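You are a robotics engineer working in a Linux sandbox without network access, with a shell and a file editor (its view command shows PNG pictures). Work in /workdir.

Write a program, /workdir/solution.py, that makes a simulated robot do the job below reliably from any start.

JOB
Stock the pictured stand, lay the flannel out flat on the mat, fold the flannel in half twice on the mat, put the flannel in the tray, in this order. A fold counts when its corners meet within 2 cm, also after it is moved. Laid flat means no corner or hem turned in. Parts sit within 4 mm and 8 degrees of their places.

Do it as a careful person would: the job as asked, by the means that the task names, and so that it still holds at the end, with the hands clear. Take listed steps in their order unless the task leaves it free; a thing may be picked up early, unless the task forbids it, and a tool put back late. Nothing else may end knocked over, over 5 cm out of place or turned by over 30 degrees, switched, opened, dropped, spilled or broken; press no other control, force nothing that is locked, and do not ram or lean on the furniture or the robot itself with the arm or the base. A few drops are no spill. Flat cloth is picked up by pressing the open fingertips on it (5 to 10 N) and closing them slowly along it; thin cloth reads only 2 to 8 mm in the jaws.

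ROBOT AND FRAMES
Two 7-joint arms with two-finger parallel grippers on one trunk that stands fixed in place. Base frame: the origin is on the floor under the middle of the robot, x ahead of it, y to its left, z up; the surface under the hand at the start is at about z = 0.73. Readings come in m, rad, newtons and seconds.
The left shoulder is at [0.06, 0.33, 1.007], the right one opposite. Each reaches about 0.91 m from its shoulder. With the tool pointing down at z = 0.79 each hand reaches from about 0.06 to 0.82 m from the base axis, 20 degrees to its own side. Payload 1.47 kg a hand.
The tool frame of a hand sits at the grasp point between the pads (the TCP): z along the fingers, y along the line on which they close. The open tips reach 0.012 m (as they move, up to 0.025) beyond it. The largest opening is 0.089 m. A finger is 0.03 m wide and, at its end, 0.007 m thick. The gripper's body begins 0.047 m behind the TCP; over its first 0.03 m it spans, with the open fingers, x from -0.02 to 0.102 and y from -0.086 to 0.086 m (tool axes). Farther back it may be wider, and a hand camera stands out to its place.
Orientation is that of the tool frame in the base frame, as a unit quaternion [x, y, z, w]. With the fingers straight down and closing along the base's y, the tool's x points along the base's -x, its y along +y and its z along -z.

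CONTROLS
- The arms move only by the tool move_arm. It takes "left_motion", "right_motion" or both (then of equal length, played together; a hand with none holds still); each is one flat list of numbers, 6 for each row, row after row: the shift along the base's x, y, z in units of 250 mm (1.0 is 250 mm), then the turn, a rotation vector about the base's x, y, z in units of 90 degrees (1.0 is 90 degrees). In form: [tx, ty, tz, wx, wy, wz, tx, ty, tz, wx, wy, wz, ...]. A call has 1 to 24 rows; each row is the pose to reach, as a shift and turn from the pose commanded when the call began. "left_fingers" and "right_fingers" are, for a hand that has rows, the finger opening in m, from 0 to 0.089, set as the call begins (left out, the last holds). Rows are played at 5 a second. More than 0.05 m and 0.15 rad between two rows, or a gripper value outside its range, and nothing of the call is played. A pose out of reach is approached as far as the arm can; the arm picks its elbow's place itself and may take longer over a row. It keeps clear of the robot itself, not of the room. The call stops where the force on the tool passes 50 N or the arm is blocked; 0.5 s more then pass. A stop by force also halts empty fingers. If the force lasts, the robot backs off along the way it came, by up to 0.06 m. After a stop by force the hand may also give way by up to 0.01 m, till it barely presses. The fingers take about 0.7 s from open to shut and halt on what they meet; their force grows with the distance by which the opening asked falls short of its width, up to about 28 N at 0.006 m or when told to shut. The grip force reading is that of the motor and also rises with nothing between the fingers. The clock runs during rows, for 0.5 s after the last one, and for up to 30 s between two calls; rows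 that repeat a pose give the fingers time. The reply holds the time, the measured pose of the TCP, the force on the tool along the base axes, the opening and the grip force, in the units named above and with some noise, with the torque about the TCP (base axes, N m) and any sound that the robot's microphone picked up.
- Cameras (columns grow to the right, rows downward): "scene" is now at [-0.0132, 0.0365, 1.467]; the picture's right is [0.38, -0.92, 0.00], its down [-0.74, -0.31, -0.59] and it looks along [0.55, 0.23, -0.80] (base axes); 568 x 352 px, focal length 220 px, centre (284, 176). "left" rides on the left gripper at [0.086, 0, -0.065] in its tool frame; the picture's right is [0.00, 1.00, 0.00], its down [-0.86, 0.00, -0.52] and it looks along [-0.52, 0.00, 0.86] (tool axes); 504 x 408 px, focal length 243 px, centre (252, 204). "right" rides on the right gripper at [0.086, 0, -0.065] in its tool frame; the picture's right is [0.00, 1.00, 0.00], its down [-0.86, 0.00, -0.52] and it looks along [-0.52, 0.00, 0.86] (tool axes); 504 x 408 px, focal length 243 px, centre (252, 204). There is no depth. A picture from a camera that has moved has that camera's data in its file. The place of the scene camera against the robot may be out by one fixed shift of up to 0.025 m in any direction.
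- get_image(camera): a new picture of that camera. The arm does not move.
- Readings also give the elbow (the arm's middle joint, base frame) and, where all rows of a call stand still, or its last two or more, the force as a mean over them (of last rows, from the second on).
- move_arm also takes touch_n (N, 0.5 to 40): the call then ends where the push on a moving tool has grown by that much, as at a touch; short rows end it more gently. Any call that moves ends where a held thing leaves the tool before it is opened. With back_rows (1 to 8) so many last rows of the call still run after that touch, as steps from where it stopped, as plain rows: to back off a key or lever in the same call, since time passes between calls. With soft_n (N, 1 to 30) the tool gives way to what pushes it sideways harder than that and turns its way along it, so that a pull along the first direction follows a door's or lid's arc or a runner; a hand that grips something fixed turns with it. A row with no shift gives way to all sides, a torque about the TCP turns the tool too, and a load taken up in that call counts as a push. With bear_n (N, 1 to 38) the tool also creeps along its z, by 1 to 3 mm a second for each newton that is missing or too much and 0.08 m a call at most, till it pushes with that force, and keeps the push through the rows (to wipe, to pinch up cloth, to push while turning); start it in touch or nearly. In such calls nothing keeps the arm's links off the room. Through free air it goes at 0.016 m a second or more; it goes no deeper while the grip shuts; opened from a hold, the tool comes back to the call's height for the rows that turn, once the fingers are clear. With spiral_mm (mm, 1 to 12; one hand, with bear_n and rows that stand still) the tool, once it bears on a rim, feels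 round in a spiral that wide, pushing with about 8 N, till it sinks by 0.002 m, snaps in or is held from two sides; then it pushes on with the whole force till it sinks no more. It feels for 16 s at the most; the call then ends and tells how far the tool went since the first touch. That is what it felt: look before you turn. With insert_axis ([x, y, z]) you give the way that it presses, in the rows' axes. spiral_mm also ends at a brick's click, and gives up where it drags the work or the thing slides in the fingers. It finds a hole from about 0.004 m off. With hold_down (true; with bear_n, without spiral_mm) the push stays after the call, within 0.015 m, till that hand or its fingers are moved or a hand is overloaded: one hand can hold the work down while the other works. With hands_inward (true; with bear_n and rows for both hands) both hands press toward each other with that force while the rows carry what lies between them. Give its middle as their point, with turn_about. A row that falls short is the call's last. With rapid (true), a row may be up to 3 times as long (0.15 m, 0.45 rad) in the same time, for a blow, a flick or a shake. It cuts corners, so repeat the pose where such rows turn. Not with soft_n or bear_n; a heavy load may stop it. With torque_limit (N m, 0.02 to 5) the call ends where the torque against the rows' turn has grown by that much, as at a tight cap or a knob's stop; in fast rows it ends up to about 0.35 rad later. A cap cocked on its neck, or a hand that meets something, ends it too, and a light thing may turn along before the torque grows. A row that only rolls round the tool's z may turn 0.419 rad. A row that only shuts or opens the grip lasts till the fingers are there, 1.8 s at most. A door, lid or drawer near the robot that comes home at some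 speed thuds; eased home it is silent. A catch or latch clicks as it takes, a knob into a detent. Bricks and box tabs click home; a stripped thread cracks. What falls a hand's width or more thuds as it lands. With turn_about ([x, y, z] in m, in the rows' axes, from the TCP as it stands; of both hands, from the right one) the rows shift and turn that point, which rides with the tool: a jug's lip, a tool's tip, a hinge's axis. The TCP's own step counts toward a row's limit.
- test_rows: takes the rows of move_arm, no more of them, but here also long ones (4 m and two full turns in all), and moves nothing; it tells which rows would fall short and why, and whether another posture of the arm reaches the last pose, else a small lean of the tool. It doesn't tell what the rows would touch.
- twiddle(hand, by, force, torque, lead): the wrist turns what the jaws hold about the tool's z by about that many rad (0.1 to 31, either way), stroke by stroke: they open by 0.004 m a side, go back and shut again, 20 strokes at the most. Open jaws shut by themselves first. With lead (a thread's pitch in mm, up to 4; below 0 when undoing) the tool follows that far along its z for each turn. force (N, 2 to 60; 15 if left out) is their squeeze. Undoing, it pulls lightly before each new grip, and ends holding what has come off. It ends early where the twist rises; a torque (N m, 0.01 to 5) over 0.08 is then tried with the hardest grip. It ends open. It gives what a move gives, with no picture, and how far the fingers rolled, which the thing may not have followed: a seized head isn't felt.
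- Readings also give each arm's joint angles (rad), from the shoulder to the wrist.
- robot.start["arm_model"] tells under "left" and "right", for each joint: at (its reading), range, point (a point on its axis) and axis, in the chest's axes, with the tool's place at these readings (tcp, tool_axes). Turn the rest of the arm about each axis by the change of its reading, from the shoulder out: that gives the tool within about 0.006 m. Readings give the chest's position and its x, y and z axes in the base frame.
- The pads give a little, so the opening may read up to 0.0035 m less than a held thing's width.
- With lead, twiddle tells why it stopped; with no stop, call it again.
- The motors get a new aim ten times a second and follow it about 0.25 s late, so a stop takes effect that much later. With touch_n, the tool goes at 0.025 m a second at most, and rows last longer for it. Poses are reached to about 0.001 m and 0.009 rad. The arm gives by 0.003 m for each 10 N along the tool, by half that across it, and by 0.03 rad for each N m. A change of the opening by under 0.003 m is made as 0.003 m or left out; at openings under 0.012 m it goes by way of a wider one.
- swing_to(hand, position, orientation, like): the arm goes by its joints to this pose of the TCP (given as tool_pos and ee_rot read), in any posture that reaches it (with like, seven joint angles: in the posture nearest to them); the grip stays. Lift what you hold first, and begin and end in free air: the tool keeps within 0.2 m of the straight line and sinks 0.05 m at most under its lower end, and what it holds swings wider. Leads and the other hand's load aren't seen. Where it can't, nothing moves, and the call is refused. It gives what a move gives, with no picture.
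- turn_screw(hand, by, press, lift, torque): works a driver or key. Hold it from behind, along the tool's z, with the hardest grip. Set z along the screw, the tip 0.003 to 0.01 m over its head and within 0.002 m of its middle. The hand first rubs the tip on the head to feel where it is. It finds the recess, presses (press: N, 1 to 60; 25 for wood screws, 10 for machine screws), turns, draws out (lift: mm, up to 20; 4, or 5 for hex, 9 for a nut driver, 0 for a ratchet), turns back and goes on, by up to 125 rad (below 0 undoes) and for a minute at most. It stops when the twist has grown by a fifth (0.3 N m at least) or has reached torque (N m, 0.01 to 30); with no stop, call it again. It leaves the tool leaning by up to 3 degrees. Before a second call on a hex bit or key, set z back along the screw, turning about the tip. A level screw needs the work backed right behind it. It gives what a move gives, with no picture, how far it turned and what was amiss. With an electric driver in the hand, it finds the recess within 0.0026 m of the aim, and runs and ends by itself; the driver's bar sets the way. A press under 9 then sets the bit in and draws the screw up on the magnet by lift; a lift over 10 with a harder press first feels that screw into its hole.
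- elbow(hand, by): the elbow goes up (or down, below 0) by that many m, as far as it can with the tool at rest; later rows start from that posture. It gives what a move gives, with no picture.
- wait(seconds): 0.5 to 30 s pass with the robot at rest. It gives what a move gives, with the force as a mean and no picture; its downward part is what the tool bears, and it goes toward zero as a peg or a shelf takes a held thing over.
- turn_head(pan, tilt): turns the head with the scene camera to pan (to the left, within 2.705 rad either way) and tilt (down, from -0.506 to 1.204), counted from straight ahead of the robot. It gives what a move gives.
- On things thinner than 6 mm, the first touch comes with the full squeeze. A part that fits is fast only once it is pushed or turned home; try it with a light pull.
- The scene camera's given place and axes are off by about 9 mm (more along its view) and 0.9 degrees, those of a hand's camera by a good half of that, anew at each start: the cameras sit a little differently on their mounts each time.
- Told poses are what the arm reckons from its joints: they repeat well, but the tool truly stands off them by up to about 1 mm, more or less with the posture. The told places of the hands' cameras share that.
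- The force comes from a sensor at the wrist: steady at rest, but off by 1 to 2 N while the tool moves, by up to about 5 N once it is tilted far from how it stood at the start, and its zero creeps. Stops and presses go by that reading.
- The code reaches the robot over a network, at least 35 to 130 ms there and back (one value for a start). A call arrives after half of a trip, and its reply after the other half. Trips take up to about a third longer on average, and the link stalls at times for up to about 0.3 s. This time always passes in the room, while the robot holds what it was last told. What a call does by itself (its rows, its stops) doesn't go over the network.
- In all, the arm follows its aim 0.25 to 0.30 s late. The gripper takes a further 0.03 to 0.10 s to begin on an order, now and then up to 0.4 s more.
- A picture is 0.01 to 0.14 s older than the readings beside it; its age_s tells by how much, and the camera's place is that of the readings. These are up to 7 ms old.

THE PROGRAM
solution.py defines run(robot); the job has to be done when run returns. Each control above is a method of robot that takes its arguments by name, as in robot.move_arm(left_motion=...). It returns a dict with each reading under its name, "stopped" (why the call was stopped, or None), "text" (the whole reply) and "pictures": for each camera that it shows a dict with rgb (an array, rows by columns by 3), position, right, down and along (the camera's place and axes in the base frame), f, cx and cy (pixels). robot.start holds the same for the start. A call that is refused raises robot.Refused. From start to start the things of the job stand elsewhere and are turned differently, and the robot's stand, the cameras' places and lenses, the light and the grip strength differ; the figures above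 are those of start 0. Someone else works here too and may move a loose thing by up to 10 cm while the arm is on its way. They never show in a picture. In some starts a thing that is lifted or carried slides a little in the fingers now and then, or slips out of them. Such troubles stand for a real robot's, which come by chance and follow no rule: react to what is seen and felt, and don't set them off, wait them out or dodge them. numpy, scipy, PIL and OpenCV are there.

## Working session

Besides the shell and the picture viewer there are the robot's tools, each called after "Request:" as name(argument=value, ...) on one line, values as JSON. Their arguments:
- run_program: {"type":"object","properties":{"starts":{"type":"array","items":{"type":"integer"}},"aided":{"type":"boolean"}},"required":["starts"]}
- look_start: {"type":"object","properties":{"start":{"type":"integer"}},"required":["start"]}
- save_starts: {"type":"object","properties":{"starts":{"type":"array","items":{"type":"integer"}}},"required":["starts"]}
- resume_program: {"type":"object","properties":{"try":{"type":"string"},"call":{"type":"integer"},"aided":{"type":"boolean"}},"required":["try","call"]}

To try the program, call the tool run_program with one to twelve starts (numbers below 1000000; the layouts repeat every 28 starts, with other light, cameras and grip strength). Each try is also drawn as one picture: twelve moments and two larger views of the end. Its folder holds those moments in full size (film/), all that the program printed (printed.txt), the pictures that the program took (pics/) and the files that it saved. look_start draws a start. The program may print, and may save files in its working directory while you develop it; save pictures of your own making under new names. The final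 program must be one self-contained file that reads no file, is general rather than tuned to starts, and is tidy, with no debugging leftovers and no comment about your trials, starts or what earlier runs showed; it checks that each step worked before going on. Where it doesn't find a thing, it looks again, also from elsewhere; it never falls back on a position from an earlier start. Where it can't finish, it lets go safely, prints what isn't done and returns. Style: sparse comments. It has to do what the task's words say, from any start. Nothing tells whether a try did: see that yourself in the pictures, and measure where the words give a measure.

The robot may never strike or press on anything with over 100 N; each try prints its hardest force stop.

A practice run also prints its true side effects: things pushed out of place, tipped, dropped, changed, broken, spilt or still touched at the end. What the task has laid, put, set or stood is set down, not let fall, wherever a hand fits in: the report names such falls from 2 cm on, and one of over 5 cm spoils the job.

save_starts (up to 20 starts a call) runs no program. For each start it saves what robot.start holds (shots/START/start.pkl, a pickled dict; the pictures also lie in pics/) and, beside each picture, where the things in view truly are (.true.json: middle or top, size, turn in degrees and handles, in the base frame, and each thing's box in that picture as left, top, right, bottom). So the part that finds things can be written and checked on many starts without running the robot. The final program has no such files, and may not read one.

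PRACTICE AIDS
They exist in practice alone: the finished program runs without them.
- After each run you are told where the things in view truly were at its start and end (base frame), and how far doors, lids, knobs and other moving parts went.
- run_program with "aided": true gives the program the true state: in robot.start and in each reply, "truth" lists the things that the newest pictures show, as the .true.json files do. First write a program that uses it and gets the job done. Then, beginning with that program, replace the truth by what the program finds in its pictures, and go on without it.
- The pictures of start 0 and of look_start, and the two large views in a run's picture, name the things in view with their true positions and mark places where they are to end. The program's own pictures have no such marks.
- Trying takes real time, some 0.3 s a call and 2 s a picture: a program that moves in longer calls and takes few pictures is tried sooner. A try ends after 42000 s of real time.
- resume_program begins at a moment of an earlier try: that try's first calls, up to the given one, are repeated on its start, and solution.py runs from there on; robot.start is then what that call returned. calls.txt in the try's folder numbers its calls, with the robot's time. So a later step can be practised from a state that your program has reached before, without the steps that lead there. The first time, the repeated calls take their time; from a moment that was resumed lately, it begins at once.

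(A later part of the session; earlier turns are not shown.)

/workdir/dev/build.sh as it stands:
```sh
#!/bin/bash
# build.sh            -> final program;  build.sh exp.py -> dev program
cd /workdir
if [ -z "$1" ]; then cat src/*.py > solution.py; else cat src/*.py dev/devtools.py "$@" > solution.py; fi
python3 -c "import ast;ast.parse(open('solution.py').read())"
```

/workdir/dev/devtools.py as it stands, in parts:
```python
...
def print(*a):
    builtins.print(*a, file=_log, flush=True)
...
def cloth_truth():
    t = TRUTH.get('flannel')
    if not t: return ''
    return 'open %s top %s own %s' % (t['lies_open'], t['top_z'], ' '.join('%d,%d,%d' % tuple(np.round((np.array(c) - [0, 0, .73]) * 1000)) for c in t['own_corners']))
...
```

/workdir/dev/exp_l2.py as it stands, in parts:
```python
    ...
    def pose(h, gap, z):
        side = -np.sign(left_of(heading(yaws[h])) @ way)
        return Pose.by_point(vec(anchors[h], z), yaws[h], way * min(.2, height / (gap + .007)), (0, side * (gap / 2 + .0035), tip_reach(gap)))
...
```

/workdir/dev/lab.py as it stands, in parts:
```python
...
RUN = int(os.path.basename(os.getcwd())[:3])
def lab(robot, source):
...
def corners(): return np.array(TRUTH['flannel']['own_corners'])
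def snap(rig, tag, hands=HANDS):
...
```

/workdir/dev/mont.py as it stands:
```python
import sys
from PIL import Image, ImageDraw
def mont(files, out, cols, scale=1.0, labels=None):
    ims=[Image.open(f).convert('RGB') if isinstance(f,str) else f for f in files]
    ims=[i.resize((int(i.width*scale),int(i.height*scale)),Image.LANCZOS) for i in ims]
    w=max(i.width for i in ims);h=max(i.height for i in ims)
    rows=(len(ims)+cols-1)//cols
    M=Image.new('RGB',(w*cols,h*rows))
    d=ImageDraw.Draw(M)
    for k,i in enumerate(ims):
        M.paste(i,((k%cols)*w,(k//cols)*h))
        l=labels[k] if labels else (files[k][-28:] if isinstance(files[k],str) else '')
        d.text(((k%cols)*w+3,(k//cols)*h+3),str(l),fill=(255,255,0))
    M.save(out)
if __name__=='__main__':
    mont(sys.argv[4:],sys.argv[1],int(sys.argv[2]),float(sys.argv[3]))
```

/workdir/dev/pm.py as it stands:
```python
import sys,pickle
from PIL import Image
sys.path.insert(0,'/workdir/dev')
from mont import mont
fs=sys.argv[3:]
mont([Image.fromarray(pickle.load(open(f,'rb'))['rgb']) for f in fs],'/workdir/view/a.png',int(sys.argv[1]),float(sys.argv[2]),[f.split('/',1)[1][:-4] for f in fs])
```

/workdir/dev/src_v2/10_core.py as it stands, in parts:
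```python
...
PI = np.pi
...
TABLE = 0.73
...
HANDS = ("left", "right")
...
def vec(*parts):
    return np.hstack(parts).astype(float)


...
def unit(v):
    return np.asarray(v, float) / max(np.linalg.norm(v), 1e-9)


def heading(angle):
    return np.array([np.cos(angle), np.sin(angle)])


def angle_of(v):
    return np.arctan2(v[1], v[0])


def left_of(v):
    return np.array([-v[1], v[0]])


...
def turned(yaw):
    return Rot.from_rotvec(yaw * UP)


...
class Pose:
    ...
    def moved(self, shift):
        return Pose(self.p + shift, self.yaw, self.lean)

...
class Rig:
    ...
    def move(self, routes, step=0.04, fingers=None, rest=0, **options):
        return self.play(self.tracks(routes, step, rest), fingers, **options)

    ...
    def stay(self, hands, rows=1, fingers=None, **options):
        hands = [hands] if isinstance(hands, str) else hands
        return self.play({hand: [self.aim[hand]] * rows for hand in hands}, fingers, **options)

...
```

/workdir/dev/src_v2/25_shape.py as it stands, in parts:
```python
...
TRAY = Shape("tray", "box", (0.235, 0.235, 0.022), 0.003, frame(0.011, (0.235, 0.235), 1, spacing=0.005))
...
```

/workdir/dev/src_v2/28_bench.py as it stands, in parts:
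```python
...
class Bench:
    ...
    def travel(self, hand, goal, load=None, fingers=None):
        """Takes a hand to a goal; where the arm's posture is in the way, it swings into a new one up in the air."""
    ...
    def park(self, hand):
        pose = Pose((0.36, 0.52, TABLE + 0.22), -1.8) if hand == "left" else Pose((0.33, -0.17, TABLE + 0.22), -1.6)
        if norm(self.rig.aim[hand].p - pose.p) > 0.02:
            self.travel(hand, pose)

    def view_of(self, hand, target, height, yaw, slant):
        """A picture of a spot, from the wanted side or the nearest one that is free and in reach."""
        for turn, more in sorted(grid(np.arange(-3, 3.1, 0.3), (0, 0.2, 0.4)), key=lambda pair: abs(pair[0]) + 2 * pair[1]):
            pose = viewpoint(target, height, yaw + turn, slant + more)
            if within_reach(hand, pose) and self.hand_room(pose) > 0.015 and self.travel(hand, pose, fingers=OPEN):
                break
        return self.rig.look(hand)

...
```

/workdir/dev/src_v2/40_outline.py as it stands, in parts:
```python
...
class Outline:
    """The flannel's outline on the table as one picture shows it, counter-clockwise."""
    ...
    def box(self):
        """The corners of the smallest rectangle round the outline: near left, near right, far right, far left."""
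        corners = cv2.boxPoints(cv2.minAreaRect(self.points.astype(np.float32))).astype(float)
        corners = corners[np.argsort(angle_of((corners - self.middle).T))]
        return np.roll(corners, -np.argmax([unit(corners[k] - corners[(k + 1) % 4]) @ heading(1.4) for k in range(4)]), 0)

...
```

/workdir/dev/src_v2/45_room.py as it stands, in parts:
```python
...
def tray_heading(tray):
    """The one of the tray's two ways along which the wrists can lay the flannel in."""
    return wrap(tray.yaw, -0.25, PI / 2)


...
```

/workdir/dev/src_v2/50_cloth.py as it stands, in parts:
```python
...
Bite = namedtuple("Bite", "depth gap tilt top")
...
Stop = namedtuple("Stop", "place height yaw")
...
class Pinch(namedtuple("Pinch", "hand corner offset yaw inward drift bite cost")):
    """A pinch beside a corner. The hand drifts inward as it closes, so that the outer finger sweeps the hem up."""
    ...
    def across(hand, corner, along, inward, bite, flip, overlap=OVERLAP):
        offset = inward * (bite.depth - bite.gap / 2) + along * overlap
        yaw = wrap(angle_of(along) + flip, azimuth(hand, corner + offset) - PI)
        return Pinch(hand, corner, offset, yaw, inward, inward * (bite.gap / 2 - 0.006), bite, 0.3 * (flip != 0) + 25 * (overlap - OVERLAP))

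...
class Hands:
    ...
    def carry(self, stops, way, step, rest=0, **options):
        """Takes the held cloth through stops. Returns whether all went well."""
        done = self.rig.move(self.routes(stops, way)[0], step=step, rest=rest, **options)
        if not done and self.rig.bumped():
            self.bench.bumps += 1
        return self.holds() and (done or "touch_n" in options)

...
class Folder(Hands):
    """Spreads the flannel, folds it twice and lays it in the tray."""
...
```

```bash
cd /workdir && cat runs/021*/log.txt | cut -c1-230; cat dev/lib.py; sed -n 1,127p src/20_view.py
```

```text
wall 0.6 {'left': array([ 0.0007,  0.0063, -0.0017,  0.0035,  0.0019, -0.0011]), 'right': array([-0.0024, -0.0012,  0.0015, -0.0044,  0.0077, -0.0088])}
apress  t228 l [589.2 143.3  -0.4] F4.4 Mx0.17 g44.7 | r [278.3 151.8   0. ] F4.4 Mx-0.07 g44.3 top 0.743 own 601,132,1 266,137,1 267,469,11 595,461,13
ashut   t240 l [590.8 158.7   0.1] F6.1 Mx0.07 g2.7 | r [279.7 168.5   0.5] F6.1 Mx-0.14 g2.7 top 0.75 own 600,158,1 284,167,10 271,467,11 599,456,12
ahigh   t244 l [583.  182.8  75.2] F-0.1 Mx0.04 g2.7 | r [278.7 187.6  76.4] F0.3 Mx-0.05 g2.7 top 0.826 own 592,183,77 283,186,86 265,310,10 592,302,12
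aover   t247 l [584.8 271.3   9.5] F0.0 Mx-0.00 g2.7 | r [273.5 280.3   9.4] F0.3 Mx-0.09 g2.7 top 0.759 own 594,271,11 278,279,19 262,314,7 594,302,8
apin    t254 l [585.2 235.3   3.5] F2.1 Mx0.02 g11.5 | r [274.3 245.6   4.6] F2.2 Mx-0.01 g11.5 top 0.743 own 594,305,11 271,305,13 261,315,1 596,302,4
asm1    t257 l [585.3 247.9   4.4] F2.8 Mx-0.04 g35.9 | r [273.9 256.8   5.1] F3.0 Mx0.03 g35.9 top 0.743 own 592,305,11 271,304,13 260,314,1 594,302,3
asm2    t258 l [585.2 254.    4. ] F2.6 Mx-0.04 g48.1 | r [274.4 262.2   4.8] F2.1 Mx0.02 g48.1 top 0.743 own 592,304,11 271,303,13 261,314,1 594,302,3
asm3    t260 l [586.2 266.1   5. ] F1.7 Mx-0.03 g72.9 | r [274.5 274.7   5.4] F1.6 Mx0.03 g72.5 top 0.74 own 594,305,4 268,314,7 262,318,1 596,302,3
aup     t262 l [586.  266.4  54.4] F0.0 Mx0.04 g72.5 | r [275.1 274.4  54.7] F0.3 Mx-0.06 g72.5 top 0.742 own 593,305,10 270,311,11 262,318,1 595,302,3
airon   t266 l [582.2 297.    0.8] F4.5 Mx0.02 g0.0 | r [282.3 304.1   1.2] F4.5 Mx-0.02 g0.0 top 0.739 own 595,305,1 267,315,8 263,319,1 597,301,0
aironed t268 l [581.  296.8  47.3] F0.4 Mx0.03 g0.0 | r [281.8 302.8  46.6] F0.5 Mx-0.04 g0.0 top 0.742 own 594,306,7 267,314,11 262,319,1 596,301,2
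[0.1706 0.3461] [[0.2571 0.3191]
 [0.2511 0.1486]
 [0.5971 0.1365]
 [0.6031 0.307 ]]
!! 59 ['close', 'fold'] ["left hand out of reach, approached as far as the arm can: row 2 (row 2: the arm would meet the robot's body; short by 0.007 m and 0.0 rad)"]
bpress  t294 l [268.9 307.4   7.1] F0.0 Mx0.00 g48.1 | r [263.9 161.    0.9] F0.7 Mx0.06 g47.7 top 0.742 own 594,306,7 267,314,11 262,319,1 596,301,2
bclose1 t298 l [278.1 306.6   5.7] F0.2 Mx0.03 g30.0 | r [273.3 161.3   0.5] F5.1 Mx0.11 g30.4 top 0.742 own 594,305,7 268,314,12 262,319,1 596,300,2
bclose2 t299 l [282.8 306.5   3. ] F0.3 Mx0.02 g19.9 | r [277.9 161.5   0.8] F6.2 Mx0.07 g20.8 op 0.742 own 594,305,7 276,313,8 267,320,1 596,300,2
bshut   t306 l [290.3 304.8   4.6] F6.2 Mx0.02 g1.7 | r [283.1 162.4   0.9] F5.4 Mx0.03 g3.2 op 0.747 own 594,304,7 291,311,10 264,318,3 596,299,2
bhigh   t310 l [490.7 298.7  89.4] F0.2 Mx0.03 g1.7 | r [486.  149.7  86.2] F0.1 Mx-0.03 g2.1 top 0.829 own 594,303,7 491,305,96 362,197,6 597,298,2
bover   t313 l [571.8 293.1  12.9] F0.9 Mx0.01 g1.7 | r [565.9 147.1  13.2] F0.2 Mx-0.00 g2.1 top 0.769 own 603,300,5 573,299,20 412,198,20 604,295,4
bpin    t319 l [530.5 294.1   4.7] F1.2 Mx0.09 g11.5 | r [524.8 149.5   5.8] F1.6 Mx0.00 g11.5 top 0.768 own 605,300,4 553,296,27 411,200,23 606,294,3
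bsm1    t322 l [542.6 293.9   7.5] F3.5 Mx0.15 g40.7 | r [537.3 148.1   8.3] F3.2 Mx-0.07 g40.7 top 0.768 own 603,300,7 586,297,21 409,199,22 604,294,5
bsm2    t324 l [550.2 294.1   7.9] F1.6 Mx0.03 g54.8 | r [544.9 146.9   8.2] F2.7 Mx-0.06 g55.2 top 0.768 own 602,300,7 592,281,5 411,200,22 604,295,3
bsm3    t327 l [565.3 293.2   7.7] F2.8 Mx0.12 g84.4 | r [559.1 147.7   8.6] F3.0 Mx-0.15 g84.0 top 0.767 own 610,297,2 613,297,2 412,203,24 611,291,1
bup     t329 l [565.1 293.1  56.8] F0.1 Mx0.00 g84.0 | r [559.5 147.7  58.3] F0.0 Mx0.01 g83.6 top 0.766 own 610,297,2 613,297,2 411,203,23 611,291,1
"""Loads src/*.py into this namespace for offline work."""
import glob, pickle, sys, time
for _f in sorted(glob.glob('/workdir/src/*.py')):
    exec(compile(open(_f).read(), _f, 'exec'))
np.set_printoptions(precision=4, suppress=True, linewidth=200)
from PIL import Image
sys.path.insert(0, '/workdir/dev')
from mont import mont
def load(pattern):
    return [dict(pickle.load(open(f, 'rb')), file=f) for f in sorted(glob.glob(pattern))]
def show(ims, cols, scale=1.0, labels=None, out='/workdir/view/a.png'):
    mont([Image.fromarray(np.ascontiguousarray(i)) for i in ims], out, cols, scale, labels or [''] * len(ims))
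NAMES = {'stand': 'polishing stand', 'tin': 'wax tin', 'lid': 'wax tin lid', 'block': 'buffing block', 'rouge': 'rouge bar', 'board': 'polishing board'}
def overlay(view, things, half=60, zoom=3, centre=None, ):
    c = view.project(things[0].p if centre is None else centre).round()
    im = cv2.resize(cv2.getRectSubPix(view.rgb, (2 * half + 1, 2 * half + 1), tuple(c)), None, fx=zoom, fy=zoom, interpolation=cv2.INTER_CUBIC)
    for t in things:
        for q in t.edges_in(view)[1]:
            q = (q - c + half + .5) * zoom - .5
            cv2.circle(im, (int(round(q[0] * 8)), int(round(q[1] * 8))), 8, (0, 255, 255), -1, cv2.LINE_AA, 3)
    return im
def tilt_deg(t): return np.degrees(np.arccos(np.clip(t.axis[2], -1, 1)))
def yaw_deg(t): return np.degrees(angle_of(t.rot.apply([1, 0, 0])))
def layout(s):
    import json
    T = {}
    for f in glob.glob('/workdir/shots/%d/**/*.true.json' % (s % 28), recursive=True):
        t = json.load(open(f)); t = t if isinstance(t, list) else t.get('things', t)
        T.update({x['name']: x for x in t})
    return T
def against_truth(t): return ""
import re
def mount_of(run):
    t = open(run + '/log.txt').read()
    return [np.array(eval(x)) for x in re.findall(r"array\((\[[^]]*\])\)", t[t.index('wall'):].split('\n')[0])]
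def views_of(run, pattern):
    m = mount_of(run); out = []
    for p in load(run + '/' + pattern):
        h = 'right' if '_right_' in p['file'] else 'left'
        v = View(p, m[h == 'right'], p['state'][h + '_finger_gap']); v.truth = p['truth']; v.state = p['state']; v.file = p['file']
        v.pose = Pose.of(p['state'][h + '_tool_pos'], Rot.from_quat(p['state'][h + '_ee_rot']), 0); out.append(v)
    return out
def true_thing(shape, truth):
    t = truth[NAMES[shape.name]]
    return Thing(shape, t['centre'], turned(np.radians(t['yaw']))), t['tilt']
def cloth_truth(): return ''
def corner_truth(p): return ''
# ---------------------------------------------------------------- pictures

class View:
    """A picture with its camera; mount corrects the told camera (shift and turn in its own axes)."""

    def __init__(self, picture, mount, gap=OPEN):
        self.picture, self.rgb, self.gap = picture, picture["rgb"], gap
        told = np.column_stack([picture["right"], picture["down"], picture["along"]])
        self.eye = picture["position"] + told @ mount[:3]
        self.axes = told @ Rot.from_rotvec(mount[3:]).as_matrix()
        self.f, self.centre = picture["f"], np.array([picture["cx"], picture["cy"]]) - 0.5

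    def project(self, points):
        local = (np.asarray(points) - self.eye) @ self.axes
        return self.centre + self.f * local[..., :2] / np.maximum(local[..., 2:], 1e-3)

    def rays(self, pixels):
        flat = (np.asarray(pixels, float) - self.centre) / self.f
        return np.concatenate([flat, np.ones(flat.shape[:-1] + (1,))], -1) @ self.axes.T

    def on_plane(self, pixels, z):
        rays = self.rays(pixels)
        return self.eye + rays * (z - self.eye[2]) / np.minimum(rays[..., 2:], -1e-3)

    def blank(self, outlines=()):
        """A mask of the picture without its border and without the hulls of these sets of pixels."""
        mask = np.pad(np.ones(np.subtract(self.rgb.shape[:2], 6), np.uint8), 3)
        for pixels in outlines:
            hull = cv2.convexHull(np.clip(pixels, -2000, 2000).round().astype(np.int32))
            cv2.polylines(cv2.fillConvexPoly(mask, hull, 0), [hull], True, 0, 5)
        return mask

    @cached_property
    def mask(self):
        """The pixels that the hand's own fingers leave free."""
        fingers = [(finger_points(self.gap - 0.003, side, tip_reach(self.gap) - 0.002) - CAMERA_MOUNT) @ CAMERA_AXES for side in (-1, 1)]
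        mask = self.blank(self.centre + self.f * local[:, :2] / local[:, 2:] for local in fingers)
        mask[int(self.centre[1] + 0.72 * self.f):] = 0
        return mask

    def masked(self, mask):
        view = copy.copy(self)
        view.mask = mask
        return view

    def without(self, things):
        return self.masked(self.mask & self.blank(self.project(thing.hull()) for thing in things))

    def shows(self, pixels):
        cols, rows = (np.clip(pixels[..., k].round(), 0, self.mask.shape[1 - k] - 1).astype(int) for k in (0, 1))
        return self.mask[rows, cols] > 0

    @cached_property
    def smooth(self):
        return cv2.GaussianBlur(self.rgb.astype(np.float32), (0, 0), 0.6) + 12

    @cached_property
    def tones(self):
        """Brightness, red over green and green over blue, on log scales."""
        red, green, blue = np.log(self.smooth).transpose(2, 0, 1)
        return np.dstack([(red + green + blue) / 3, red - green, green - blue])


def sample(image, pixels):
    pixels = pixels.astype(np.float32)
    return cv2.remap(image, pixels[..., 0], pixels[..., 1], cv2.INTER_LINEAR, borderMode=cv2.BORDER_REPLICATE)


class Plan:
    """A square grid on a level plane, onto which pictures are drawn as seen from above."""

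    def __init__(self, middle, size, cell, z=TABLE):
        self.count, self.cell, self.z = int(size / cell), cell, z
        self.corner = np.asarray(middle)[:2] + size / 2
        self.places = self.place(np.indices((self.count, self.count))[::-1].transpose(1, 2, 0))

    def place(self, pixels):
        return self.corner - np.asarray(pixels, float)[..., ::-1] * self.cell

    def pixel(self, places):
        return (self.corner - np.asarray(places)[..., :2])[..., ::-1] / self.cell

    def draw(self, view, image):
        """The image on this grid, and where the view shows the grid."""
        pixels = view.project(np.dstack([self.places, np.full(self.places.shape[:2], self.z)]))
        return sample(image, pixels), view.shows(pixels)


def grain(plan, view):
    tone, seen = plan.draw(view, view.tones[..., 0])
    fine = cv2.GaussianBlur(tone, (0, 0), 0.8) - cv2.GaussianBlur(tone, (0, 0), 6)
    fine /= np.sqrt(cv2.GaussianBlur(fine ** 2, (0, 0), 8)) + 0.015
    return np.clip(128 + 50 * fine, 0, 255).astype(np.uint8), ndimage.binary_erosion(seen, iterations=10)


def same_spots(first, second):
    """Pixels of two grain pictures that show the same spots."""
    here = cv2.goodFeaturesToTrack(first[0], 150, 0.02, 12, mask=(first[1] & second[1]).astype(np.uint8), blockSize=9)
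    if here is None:
        return np.zeros((2, 0, 2))
    there = cv2.calcOpticalFlowPyrLK(first[0], second[0], here, None, winSize=(25, 25), maxLevel=2)[0]
    pairs = [(a, b) for a, b in zip(here[:, 0], there[:, 0]) if norm(a - b) < 15 and np.corrcoef(
        cv2.getRectSubPix(first[0], (25, 25), a).ravel(), cv2.getRectSubPix(second[0], (25, 25), b).ravel())[0, 1] > 0.6]
    return np.reshape(pairs, (-1, 2, 2)).transpose(1, 0, 2)


def calibrate(pictures, middle):
    """The mount correction with which pictures from all round agree about the table and the board."""
    mount, plan = np.zeros(6), Plan(middle, 0.8, 0.0016)
    for scale in (0.003, 0.001):
        views = [View(picture, mount) for picture in pictures]
        grains = [grain(plan, view) for view in views]
        links = []
        for pair in itertools.combinations(range(len(views)), 2):
            spots = plan.place(same_spots(*(grains[k] for k in pair)))
            links.append([(k, views[k].project(np.insert(places, 2, TABLE, 1))) for k, places in zip(pair, spots)])

        def misfit(guess):
            tried = [View(picture, guess) for picture in pictures]
            low, high = (np.vstack([tried[a].on_plane(pa, z) - tried[b].on_plane(pb, z) for (a, pa), (b, pb) in links])[:, :2]
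                         for z in (TABLE, BOARD_TOP))
            return vec(np.where((norm(low) < norm(high))[:, None], low, high).ravel() / scale, guess[:3] / 0.01, guess[3:] / 0.02)

        mount = least_squares(misfit, mount, loss="cauchy", x_scale=0.005).x
    return mount
```

```bash
cd /workdir && ls runs/021_start7/*.pkl | xargs -n1 basename | tr '\n' ' '; python3 dev/pm.py 3 1.0 $(ls runs/021_start7/p*left_dbgaup.pkl runs/021_start7/p*right_dbgaup.pkl runs/021_start7/p*left_view_of.pkl runs/021_start7/p*right_dbgbpress.pkl runs/021_start7/p*right_dbgbshut.pkl runs/021_start7/p*right_dbgbhigh.pkl)
```

```text
p007_left_dbgapress.pkl p008_right_dbgapress.pkl p014_left_dbgashut.pkl p015_right_dbgashut.pkl p017_left_dbgahigh.pkl p018_right_dbgahigh.pkl p020_left_dbgaover.pkl p021_right_dbgaover.pkl p026_left_dbgapin.pkl p027_right_dbgapin.pkl p030_left_dbgasm1.pkl p031_right_dbgasm1.pkl p033_left_dbgasm2.pkl p034_right_dbgasm2.pkl p037_left_dbgasm3.pkl p038_right_dbgasm3.pkl p040_left_dbgaup.pkl p041_right_dbgaup.pkl p044_left_dbgairon.pkl p045_right_dbgairon.pkl p047_left_dbgaironed.pkl p048_right_dbgaironed.pkl p053_left_view_of.pkl p061_left_dbgbpress.pkl p062_right_dbgbpress.pkl p065_left_dbgbclose1.pkl p066_right_dbgbclose1.pkl p068_left_dbgbclose2.pkl p069_right_dbgbclose2.pkl p072_left_dbgbshut.pkl p073_right_dbgbshut.pkl p075_left_dbgbhigh.pkl p076_right_dbgbhigh.pkl p078_left_dbgbover.pkl p079_right_dbgbover.pkl p084_left_dbgbpin.pkl p085_right_dbgbpin.pkl p088_left_dbgbsm1.pkl p089_right_dbgbsm1.pkl p091_left_dbgbsm2.pkl p092_right_dbgbsm2.pkl p095_left_dbgbsm3.pkl p096_right_dbgbsm3.pkl p098_left_dbgbup.pkl p099_right_dbgbup.pkl 
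```

View /workdir/view/a.png

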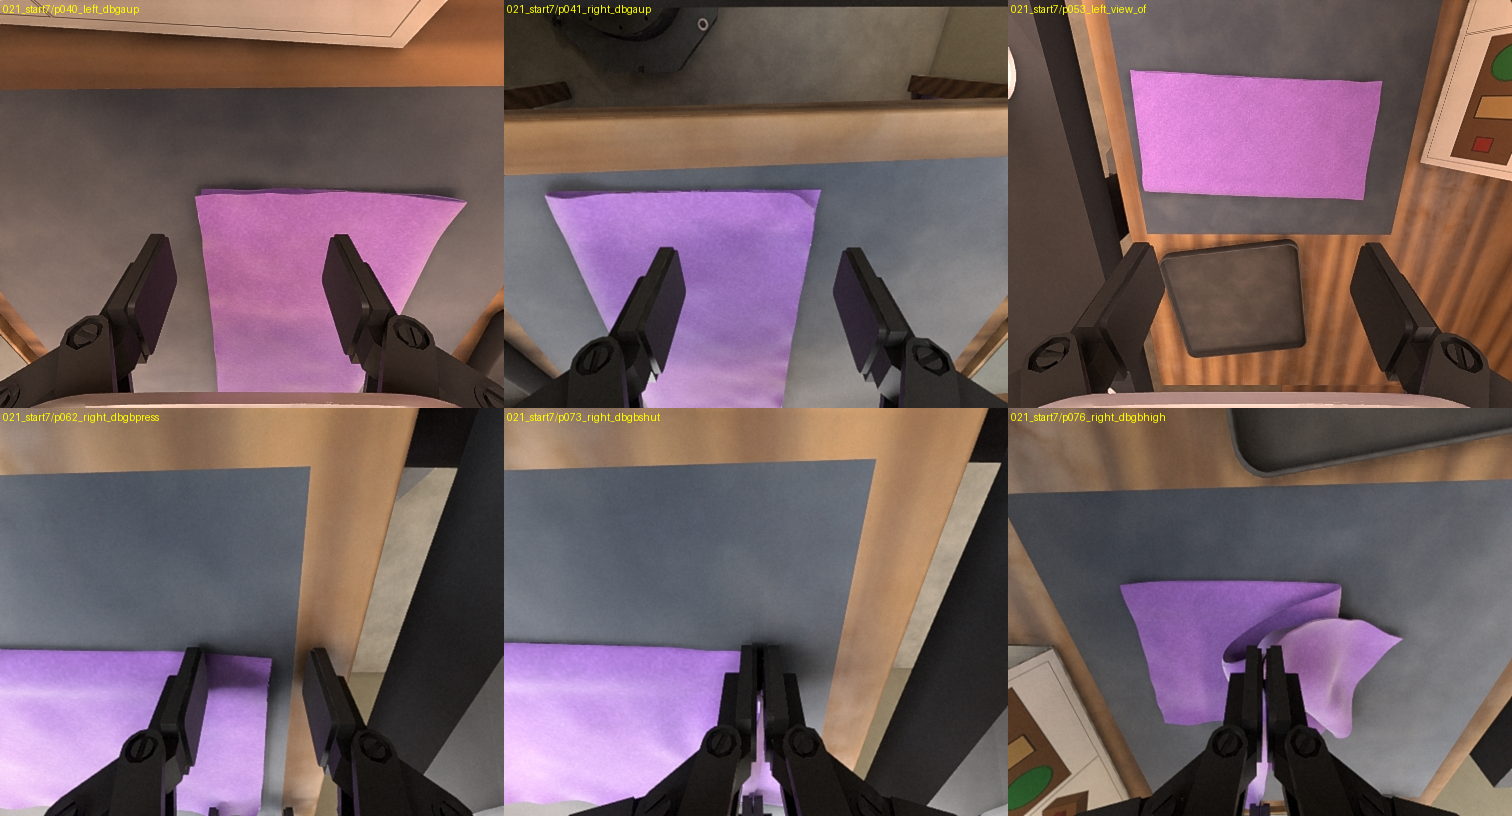

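```bash
cd /workdir && cat > dev/exp_l3.py <<'EOF'

def close(f, pair, tag, watch=False, force=6, steps=4):
    rig, bench, hands = f.rig, f.bench, sorted(pair); bite = pair[hands[0]].bite
    for h in hands[::-1]: bench.travel(h, pair[h].pose(TABLE + .035), fingers=bite.gap)
    rig.move({h: [pair[h].pose(TABLE + bite.top + .002)] for h in hands}, step=.012, rest=1)
    rig.stay(hands, 8, bear_n=force); snap(rig, tag + 'press', hands)
    for k, opening in enumerate(np.linspace(bite.gap, .012, steps + 1)[1:]):
        rig.move({h: [rig.aim[h].moved(vec(pair[h].drift / steps, 0))] for h in hands}, fingers=opening, bear_n=force)
        if watch and k in (1, 2): snap(rig, tag + 'close%d' % k, hands)
    rig.stay(hands, 1, fingers=0); snap(rig, tag + 'shut', hands)
    f.holding = dict(pair)

def scene(rig, tag):
    def call(): rig.robot.get_image(camera='scene')
    call.__code__ = call.__code__.replace(co_name='dbg' + tag); call()

def trail(f, pair, end, way, L, D, tag, floor=0.0, lift=((0, 0.03), (0, .1)), turn=0.0):
    rig = f.rig
    mid = (pair['left'].held + pair['right'].held) / 2
    def stops(path, base, t): return {h: [Stop(base + s * (way if t else turned(-turn).apply(vec(way, 0))[:2]) + turned(turn * t).apply(vec(p.held - mid, 0))[:2] * .99, z, p.yaw + turn * t) for s, z in path] for h, p in pair.items()}
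    f.carry(stops(lift[:1], mid, 0), way, .012, rest=1); snap(rig, tag + 'low')
    f.carry(stops(list(lift[1:]) + [(lift[-1][0], L + .04)], mid, 0), way, .022, rest=1); snap(rig, tag + 'high'); scene(rig, tag + 'high')
    f.carry(stops([(-L - D - .03, L + .04), (-L - D - .025, L + .015)], end, 1), way, .025, rest=2); snap(rig, tag + 'hang')
    f.carry(stops([(-L - D + .06, L - .03)], end, 1), way, .018, rest=0); snap(rig, tag + 'touch'); scene(rig, tag + 'touch')
    f.carry(stops([(-.03, .03 + floor), (-.012, .016 + floor), (0, .008 + floor)], end, 1), way, .018, rest=1); snap(rig, tag + 'down')
    rig.stay(HANDS, 2, fingers=.028); f.holding = {}
    rig.move({h: [rig.aim[h].moved(vec(way * .004, .012)), rig.aim[h].moved(vec(way * .012, .05))] for h in HANDS}, step=.012, rest=1); snap(rig, tag + 'up')

def midline(hand, point, along, way, bite, flip, overlap=.012):
    return Pinch.across(hand, point, along, way, bite, flip, overlap)._replace(drift=np.zeros(2))

def top_view(f, place):
    f.bench.park('right')
    o = Outline(f.bench.view_of('left', place, .33, -PI / 2, .12), place, .9, .004); print(o.size, o.box.round(3).tolist(), cloth_truth()); return o

def run(robot):
    rig, bench = lab(robot, '019_start7'); f = Folder(bench)
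    g1, g2, F2 = {22: (.036, .036, 8)}[RUN]
    c = corners()[:, :2]      # 0 far right, 1 near right, 2 near left, 3 far left
    far, near = (c[0] + c[3]) / 2, (c[1] + c[2]) / 2; al = unit(near - far); way = -left_of(al)
    bite = Bite(g1 / 2, g1, 0, .002)
    pair = {'left': midline('left', far, al, way, bite, 0), 'right': midline('right', near, -al, way, bite, 0)}
    close(f, pair, 'a', True)
    trail(f, pair, vec(.44, .31), way, .15, .06, 'a')
    b = top_view(f, vec(.44, .24)).box
    left, right = (b[0] + b[3]) / 2, (b[1] + b[2]) / 2; al = unit(right - left); way = -left_of(al)
    bite = Bite(g2 / 2, g2, 0, .004)
    pair = {'left': midline('left', left, al, way, bite, 0), 'right': midline('right', right, -al, way, bite, 0)}
    close(f, pair, 'b', True, F2)
    trail(f, pair, vec(.36, .22), way, .15, .06, 'b', .002)
    b = top_view(f, vec(.43, .22)).box
    al = unit(b[1] - b[0]); way = left_of(al); bite = Bite(.036, .048, .04, .007)
    pair = {'left': Pinch.across('left', b[0], al, way, bite, 0), 'right': Pinch.across('right', b[1], -al, way, bite, 0)}
    close(f, pair, 'c', True, 7)
    tray = bench[TRAY]; f.skip = [TRAY]; th = tray_heading(tray); print(tray.p, th)
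    trail(f, pair, tray.p[:2] - heading(th) * .05, -heading(th), .132, .06, 'c', .007, ((-.005, .03), (-.03, .08), (-.075, .14)), th - angle_of(way))
    top_view(f, tray.p[:2])
EOF
dev/build.sh dev/lab.py dev/exp_l3.py
```

```text
(no output)
```

Request:
resume_program(try="019_start7", call=130, aided=true)

```text
start 7: the program ran to its end; ended at 378 s after 151 calls; force stops 0; side effects: none; picture: runs/022_start7/film.png
truly, at the start (base frame, m): polishing stand middle [0.51, 0.739, 0.751], turned 68.0 degrees; wax tin middle [0.3, 0.522, 0.753], turned -128.0 degrees; buffing block middle [0.368, 0.649, 0.759], turned 68.0 degrees; rouge bar middle [0.317, 0.787, 0.741], turned -180.0 degrees; wax tin lid middle [0.258, 0.658, 0.745], turned -88.0 degrees; flannel middle [0.499, 0.251, 0.748], its own corners [[0.364, 0.293, 0.731], [0.414, 0.239, 0.731], [0.568, 0.157, 0.731], [0.56, 0.377, 0.731]], 32% lying open; mat top [0.45, 0.295, 0.73], turned -90.0 degrees; cloth tray top [0.398, -0.06, 0.734], turned -72.0 degrees; polishing board middle [0.425, 0.64, 0.735], turned -90.0 degrees; tray middle [0.398, -0.06, 0.741], turned -72.0 degrees
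truly, at the end (base frame, m): polishing stand middle [0.51, 0.739, 0.751], turned 68.0 degrees; wax tin middle [0.3, 0.522, 0.753], turned -128.0 degrees; buffing block middle [0.368, 0.649, 0.759], turned 68.0 degrees; rouge bar middle [0.317, 0.787, 0.741], turned -180.0 degrees; wax tin lid middle [0.258, 0.658, 0.745], turned -88.0 degrees; flannel middle [0.428, -0.002, 0.747], its own corners [[0.521, -0.003, 0.768], [0.518, -0.039, 0.764], [0.531, 0.081, 0.731], [0.515, 0.024, 0.765]], 25% lying open; mat top [0.45, 0.295, 0.73], turned -90.0 degrees; cloth tray top [0.395, -0.06, 0.734], turned -82.0 degrees; tray middle [0.395, -0.06, 0.741], turned -82.0 degrees
```

```bash
cd /workdir && cut -c1-220 runs/022_start7/log.txt; ls runs/022_start7/*.pkl | xargs -n1 basename | tr '\n' ' '
```

```text
wall 0.6 {'left': array([ 0.0007,  0.0063, -0.0017,  0.0035,  0.0019, -0.0011]), 'right': array([-0.0024, -0.0012,  0.0015, -0.0044,  0.0077, -0.0088])}
apress  t228 l [586.9 296.6   0.4] F4.4 Mx-0.01 g35.7 | r [278.9 305.1   0.8] F4.7 Mx-0.05 g35.9 top 0.742 own 601,132,1 266,140,1 267,469,11 596,461,12
aclose1 t231 l [587.8 296.5   0.6] F5.3 Mx-0.00 g22.5 | r [279.4 305.5   1.2] F5.6 Mx0.00 g22.9 top 0.743 own 600,135,1 266,147,1 268,466,9 598,456,12
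aclose2 t232 l [588.1 297.    0.3] F4.8 Mx0.03 g16.8 | r [279.6 305.4   1.1] F6.7 Mx0.00 g16.0 top 0.746 own 601,139,1 266,150,1 267,461,9 597,453,12
ashut   t239 l [587.3 296.4   0.1] F5.0 Mx-0.01 g2.7 | r [279.2 305.1   0.8] F5.3 Mx-0.00 g2.7 top 0.748 own 600,146,1 266,158,1 267,453,9 597,445,11
alow    t240 l [581.7 297.3  26.8] F-0.2 Mx-0.00 g2.7 | r [278.6 302.1  25.8] F0.2 Mx-0.06 g2.7 top 0.774 own 600,153,1 266,162,2 266,450,11 594,440,12
ahigh   t244 l [585.  296.9 189.6] F0.0 Mx0.02 g2.7 | r [280.  303.6 190. ] F0.3 Mx-0.05 g2.7 top 0.936 own 603,299,40 270,292,44 269,326,39 591,317,44
ahang   t247 l [586.9  71.6 165. ] F-0.2 Mx0.01 g2.7 | r [282.4  78.2 164.8] F0.1 Mx-0.03 g2.7 top 0.912 own 604,51,17 273,58,20 269,88,13 590,81,18
atouch  t249 l [589.6 157.1 120.2] F0.0 Mx0.02 g2.7 | r [284.1 164.2 119.4] F0.1 Mx-0.06 g2.7 top 0.867 own 604,87,1 273,100,1 266,101,1 600,96,1
adown   t253 l [592.7 307.    8. ] F0.4 Mx-0.01 g2.7 | r [287.7 313.6   8. ] F0.7 Mx-0.05 g2.7 op 0.755 own 608,156,1 273,167,4 266,165,1 602,161,1
aup     t256 l [592.7 318.2  58.5] F0.0 Mx-0.00 g27.5 | r [288.2 326.4  58.4] F0.4 Mx-0.05 g27.5 top 0.744 own 607,156,1 273,167,4 266,165,1 602,161,1
[0.1727 0.3452] [[0.268, 0.33], [0.265, 0.157], [0.61, 0.152], [0.613, 0.325]] open 0.52 top 0.744 own 607,156,1 273,167,4 266,165,1 602,161,1
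bpress  t280 l [441.7 315.5   1. ] F6.3 Mx0.09 g36.3 | r [439.4 167.6   2.1] F6.4 Mx-0.01 g27.9 top 0.745 own 607,156,1 274,167,4 267,164,1 602,161,1
bclose1 t283 l [442.6 315.4   0.8] F8.3 Mx0.13 g22.9 | r [440.1 168.5   1.9] F7.5 Mx-0.01 g22.5 op 0.745 own 606,159,1 278,171,4 271,169,1 601,163,1
bclose2 t284 l [442.9 315.6   0.8] F7.9 Mx0.10 g16.4 | r [440.2 168.6   1.8] F7.6 Mx0.01 g17.6 top 0.745 own 604,159,1 281,172,5 273,170,1 599,163,1
bshut   t291 l [442.6 315.    0.4] F7.7 Mx0.04 g2.3 | r [440.  168.7   1.5] F8.0 Mx-0.02 g0.8 top 0.747 own 605,168,1 281,179,5 273,177,1 599,171,1
blow    t292 l [437.7 314.2  26.4] F0.1 Mx0.01 g2.3 | r [436.1 165.3  23.9] F0.3 Mx0.01 g0.0 top 0.771 own 603,175,2 280,180,5 272,178,1 598,177,1
bhigh   t295 l [440.  314.7 190.3] F-0.4 Mx0.02 g2.3 | r [438.  167.3 189.4] F0.0 Mx-0.00 g0.0 top 0.935 own 491,264,1 406,263,3 384,334,1 478,271,1
bhang   t298 l [595.3 290.6 164.5] F-0.3 Mx0.00 g2.3 | r [593.9 142.9 169. ] F0.2 Mx-0.00 g0.0 top 0.909 own 622,229,1 539,242,1 535,345,1 619,264,1
btouch  t300 l [511.8 291.5 120.6] F0.2 Mx0.01 g2.3 | r [508.8 144.2 120.3] F0.3 Mx0.02 g0.0 top 0.865 own 626,229,1 533,246,1 535,346,1 620,263,1
bdown   t304 l [361.8 293.2  10.6] F0.6 Mx0.01 g2.3 | r [358.8 146.6   9.9] F0.4 Mx0.01 g0.0 top 0.779 own 557,250,19 481,252,1 532,351,1 570,260,1
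bup     t307 l [349.7 293.3  60.4] F0.0 Mx0.03 g28.3 | r [346.4 146.7  60. ] F0.1 Mx-0.01 g27.9 top 0.769 own 559,248,19 483,251,1 532,351,1 572,258,1
[0.1681 0.2249] [[0.341, 0.297], [0.41, 0.144], [0.615, 0.237], [0.546, 0.39]] open 0.25 top 0.769 own 559,248,19 483,251,1 532,351,1 572,258,1
cpress  t332 l [357.1 291.1   0.3] F4.0 Mx-0.02 g48.3 | r [417.4 159.7   0.2] F4.7 Mx-0.18 g28.8 top 0.773 own 558,247,19 483,251,1 532,351,1 572,258,1
cclose1 t335 l [367.1 294.4   0.2] F7.9 Mx-0.03 g27.9 | r [424.7 164.3   0.4] F8.5 Mx-0.28 g30.9 top 0.772 own 559,251,19 482,253,1 533,353,1 571,262,1
cclose2 t336 l [371.4 296.7   0.5] F9.5 Mx-0.11 g18.9 | r [428.6 165.9   0.1] F6.6 Mx-0.20 g21.6 top 0.772 own 561,252,18 483,253,1 533,353,1 572,263,1
cshut   t344 l [375.6 297.8   0.5] F6.2 Mx-0.04 g2.7 | r [433.3 167.5  -0.9] F5.7 Mx-0.05 g0.0 top 0.772 own 561,251,18 483,254,1 533,355,1 572,264,1
[ 0.395 -0.06   0.741] 0.13962634015954634
clow    t345 l [376.2 299.6  28.5] F0.2 Mx-0.02 g2.7 | r [438.1 169.2  26.5] F0.0 Mx-0.01 g0.0 top 0.786 own 559,250,18 483,255,1 534,355,1 571,263,1
chigh   t348 l [440.8 329.2 171.8] F0.0 Mx0.01 g2.7 | r [500.1 199.5 174.5] F0.0 Mx-0.00 g0.0 top 0.926 own 492,310,4 413,271,1 522,362,1 486,320,1
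chang   t352 l [550.6  33.9 147.4] F-0.5 Mx-0.02 g2.7 | r [ 570.  -108.1  146.4] F0.0 Mx-0.02 g0.0 top 0.902 own 607,-7,1 513,-15,1 616,88,2 595,35,1
ctouch  t354 l [467.   21.7 101.7] F-0.3 Mx-0.02 g2.7 | r [ 486.1 -118.5  102.5] F0.2 Mx0.01 g0.0 op 0.856 own 603,7,1 511,-17,1 615,89,1 594,35,1
cdown   t357 l [335.7   3.9  14.7] F0.0 Mx0.01 g2.7 | r [ 355.3 -137.3   15.1] F0.2 Mx-0.02 g0.0 top 0.781 own 520,-2,37 518,-39,34 531,81,1 515,24,35
cup     t361 l [324.3   1.9  64.7] F0.1 Mx0.05 g27.5 | r [ 343.8 -138.7   65.1] F0.1 Mx0.02 g27.9 top 0.781 own 521,-3,38 518,-39,34 531,81,1 515,24,35
[0.2339 0.1714] [[0.487, 0.136], [0.305, -0.011], [0.412, -0.144], [0.594, 0.002]] open 0.25 top 0.781 own 521,-3,38 518,-39,34 531,81,1 515,24,35
p007_left_dbgapress.pkl p008_right_dbgapress.pkl p011_left_dbgaclose1.pkl p012_right_dbgaclose1.pkl p014_left_dbgaclose2.pkl p015_right_dbgaclose2.pkl p018_left_dbgashut.pkl p019_right_dbgashut.pkl p021_left_dbgalow.pkl p022_right_dbgalow.pkl p024_left_dbgahigh.pkl p025_right_dbgahigh.pkl p026_scene_dbgahigh.pkl p028_left_dbgahang.pkl p029_right_dbgahang.pkl p031_left_dbgatouch.pkl p032_right_dbgatouch.pkl p033_scene_dbgatouch.pkl p035_left_dbgadown.pkl p036_right_dbgadown.pkl p039_left_dbgaup.pkl p040_right_dbgaup.pkl p045_left_view_of.pkl p053_left_dbgbpress.pkl p054_right_dbgbpress.pkl p057_left_dbgbclose1.pkl p058_right_dbgbclose1.pkl p060_left_dbgbclose2.pkl p061_right_dbgbclose2.pkl p064_left_dbgbshut.pkl p065_right_dbgbshut.pkl p067_left_dbgblow.pkl p068_right_dbgblow.pkl p070_left_dbgbhigh.pkl p071_right_dbgbhigh.pkl p072_scene_dbgbhigh.pkl p074_left_dbgbhang.pkl p075_right_dbgbhang.pkl p077_left_dbgbtouch.pkl p078_right_dbgbtouch.pkl p079_scene_dbgbtouch.pkl p081_left_dbgbdown.pkl p082_right_dbgbdown.pkl p085_left_dbgbup.pkl p086_right_dbgbup.pkl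 p092_left_view_of.pkl p100_left_dbgcpress.pkl p101_right_dbgcpress.pkl p104_left_dbgcclose1.pkl p105_right_dbgcclose1.pkl p107_left_dbgcclose2.pkl p108_right_dbgcclose2.pkl p111_left_dbgcshut.pkl p112_right_dbgcshut.pkl p114_left_dbgclow.pkl p115_right_dbgclow.pkl p117_left_dbgchigh.pkl p118_right_dbgchigh.pkl p119_scene_dbgchigh.pkl p121_left_dbgchang.pkl p122_right_dbgchang.pkl p124_left_dbgctouch.pkl p125_right_dbgctouch.pkl p126_scene_dbgctouch.pkl p128_left_dbgcdown.pkl p129_right_dbgcdown.pkl p132_left_dbgcup.pkl p133_right_dbgcup.pkl p149_left_view_of.pkl 
```

```bash
cd /workdir && sed -n '41,66p' runs/022_start7/trace.txt | cut -c1-330
```

```text
41 can_play<travel<park test_rows  ['every row is in reach']
42 travel<park<top_view move_arm t=260.8 {} | r [0.3296, -0.1701, 0.9501] F[-0.24, -0.93, 0.24] g0.0275/0.0 J[1.2, -0.6, -0.6, 2.6, -0.4, 1.2, -0.7] 
43 can_play<travel<view_of test_rows  ['every row is in reach']
44 travel<view_of<top_view move_arm t=265.4 {'left_fingers': 0.089} | l [0.4395, 0.2075, 0.9805] F[-0.29, -0.27, 0.36] g0.0888/0.0 J[-0.5, -0.3, 0.8, 2.2, 0.0, 1.2, 1.9] 
45 view_of<top_view<run get_image left 
46 can_play<travel<close test_rows  ['right hand would fall short: row 19, 20, 21, 22, 23, 24 (row 19: the arm would meet the other arm; short by 0.008 m and 0.07 rad; no clear posture reaches the last pose from here; it does with the tool turned by [0.262, 0.0, 0.0] rad about the base axes)']
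47 travel<close<run move_arm t=266.5 {} | r [0.3296, -0.1701, 0.9501] F[0.01, -0.12, 0.15] g0.0275/0.1 J[1.2, -0.6, -0.6, 2.6, -0.4, 1.2, -0.7] 
48 can_play<travel<close test_rows  ['every row is in reach']
49 travel<close<run move_arm t=269.6 {'left_fingers': 0.036} | l [0.4397, 0.315, 0.7905] F[0.52, 0.01, -0.14] g0.0359/0.2 J[-0.6, 0.1, 0.6, 2.6, -0.1, 0.5, 1.7] 
50 close<run move_arm t=275.0 {} | l [0.4405, 0.3157, 0.7702] F[0.0, 0.2, 0.1] g0.0359/0.2 J[-0.6, 0.1, 0.6, 2.6, -0.2, 0.5, 1.7] | r [0.4064, 0.0685, 0.8167] F[0.0, 0.0, 0.0] g0.0275/0.1 J[1.3, 0.4, -0.5, 2.0, 0.2, 0.8, 1.4] 
51 close<run move_arm t=277.8 {} | l [0.4401, 0.3161, 0.7615] F[0.2, 0.1, 0.1] g0.0359/0.2 J[-0.6, 0.2, 0.6, 2.6, -0.2, 0.4, 1.8] | r [0.4386, 0.1666, 0.7616] F[-0.2, -0.1, 0.3] g0.0275/0.1 J[1.3, 0.9, -0.5, 1.5, 0.5, 0.9, 2.2] 
52 close<run move_arm t=280.1 {'bear_n': 8} | l [0.4416, 0.3155, 0.7559] F[-1.07, 0.45, 6.28] g0.0363/1.2 J[-0.5, 0.2, 0.5, 2.6, -0.3, 0.4, 1.8] | r [0.4394, 0.1676, 0.7574] F[-0.73, -1.57, 6.43] g0.0279/0.3 J[1.3, 0.9, -0.5, 1.5, 0.5, 0.9, 2.2] 
53 dbgbpress<snap<close get_image left 
54 dbgbpress<snap<close get_image right 
55 close<run move_arm t=281.8 {'left_fingers': 0.03, 'right_fingers': 0.03, 'bear_n': 8} | l [0.4421, 0.3152, 0.7563] F[-1.3, 0.5, 9.1] g0.0273/1.7 J[-0.5, 0.2, 0.5, 2.6, -0.3, 0.4, 1.8] | r [0.4391, 0.1679, 0.7575] F[-0.5, -0.6, 7.0] g0.0279/0.0 J[1.3, 0.9, -0.5, 1.5, 0.5, 0.9, 2.2] 
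56 close<run move_arm t=282.9 {'left_fingers': 0.024, 'right_fingers': 0.024, 'bear_n': 8} | l [0.4425, 0.3154, 0.7564] F[-0.9, -0.7, 8.3] g0.0229/1.7 J[-0.5, 0.2, 0.5, 2.6, -0.3, 0.4, 1.8] | r [0.44, 0.1684, 0.7575] F[0.9, -0.1, 7.5] g0.0225/1.0 J[1.3, 0.9, -0.5, 1.5, 0.5, 0.9, 2.2] 
57 dbgbclose1<snap<close get_image left 
58 dbgbclose1<snap<close get_image right 
59 close<run move_arm t=284.1 {'left_fingers': 0.018, 'right_fingers': 0.018, 'bear_n': 8} | l [0.4427, 0.3157, 0.7565] F[-0.9, -0.3, 7.9] g0.0164/1.6 J[-0.5, 0.2, 0.5, 2.6, -0.3, 0.4, 1.8] | r [0.4401, 0.1686, 0.7575] F[0.8, 0.0, 7.6] g0.0176/2.9 J[1.3, 0.9, -0.5, 1.5, 0.5, 0.9, 2.2] 
60 dbgbclose2<snap<close get_image left 
61 dbgbclose2<snap<close get_image right 
62 close<run move_arm t=285.3 {'left_fingers': 0.012, 'right_fingers': 0.012, 'bear_n': 8} | l [0.4425, 0.3157, 0.7563] F[-1.1, 0.7, 7.8] g0.0107/1.2 J[-0.6, 0.2, 0.5, 2.6, -0.2, 0.4, 1.8] | r [0.4399, 0.1687, 0.7573] F[-0.8, -1.5, 9.8] g0.0101/2.5 J[1.3, 0.9, -0.5, 1.5, 0.5, 0.9, 2.2] 
63 close<run move_arm t=290.9 {'left_fingers': 0.0, 'right_fingers': 0.0} | l [0.4424, 0.3151, 0.7559] F[-0.86, -0.32, 7.73] g0.0023/3.9 J[-0.5, 0.2, 0.5, 2.6, -0.2, 0.4, 1.8] | r [0.44, 0.1686, 0.757] F[-0.16, -0.9, 8.04] g0.0008/1.7 J[1.3, 0.9, -0.5, 1.5, 0.5, 0.9, 2.2] 
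64 dbgbshut<snap<close get_image left 
65 dbgbshut<snap<close get_image right 
66 carry<trail<run move_arm t=292.2 {} | l [0.4376, 0.3141, 0.7819] F[0.1, -0.3, 0.1] g0.0023/4.1 J[-0.6, 0.1, 0.6, 2.6, -0.1, 0.5, 1.7] | r [0.4362, 0.1653, 0.7794] F[-0.1, 0.0, 0.3] g0.0/0.2 J[1.3, 0.8, -0.5, 1.5, 0.5, 0.9, 2.2] ['stopped in row 4 (right hand): the held thing left the tool; the commanded pose is now the measur
```

```bash
cd /workdir && python3 dev/pm.py 4 0.75 $(ls runs/022_start7/p0{21,22,26,33,45,53,54,64,65,67,70,72}_*.pkl)
```

```text
(no output)
```

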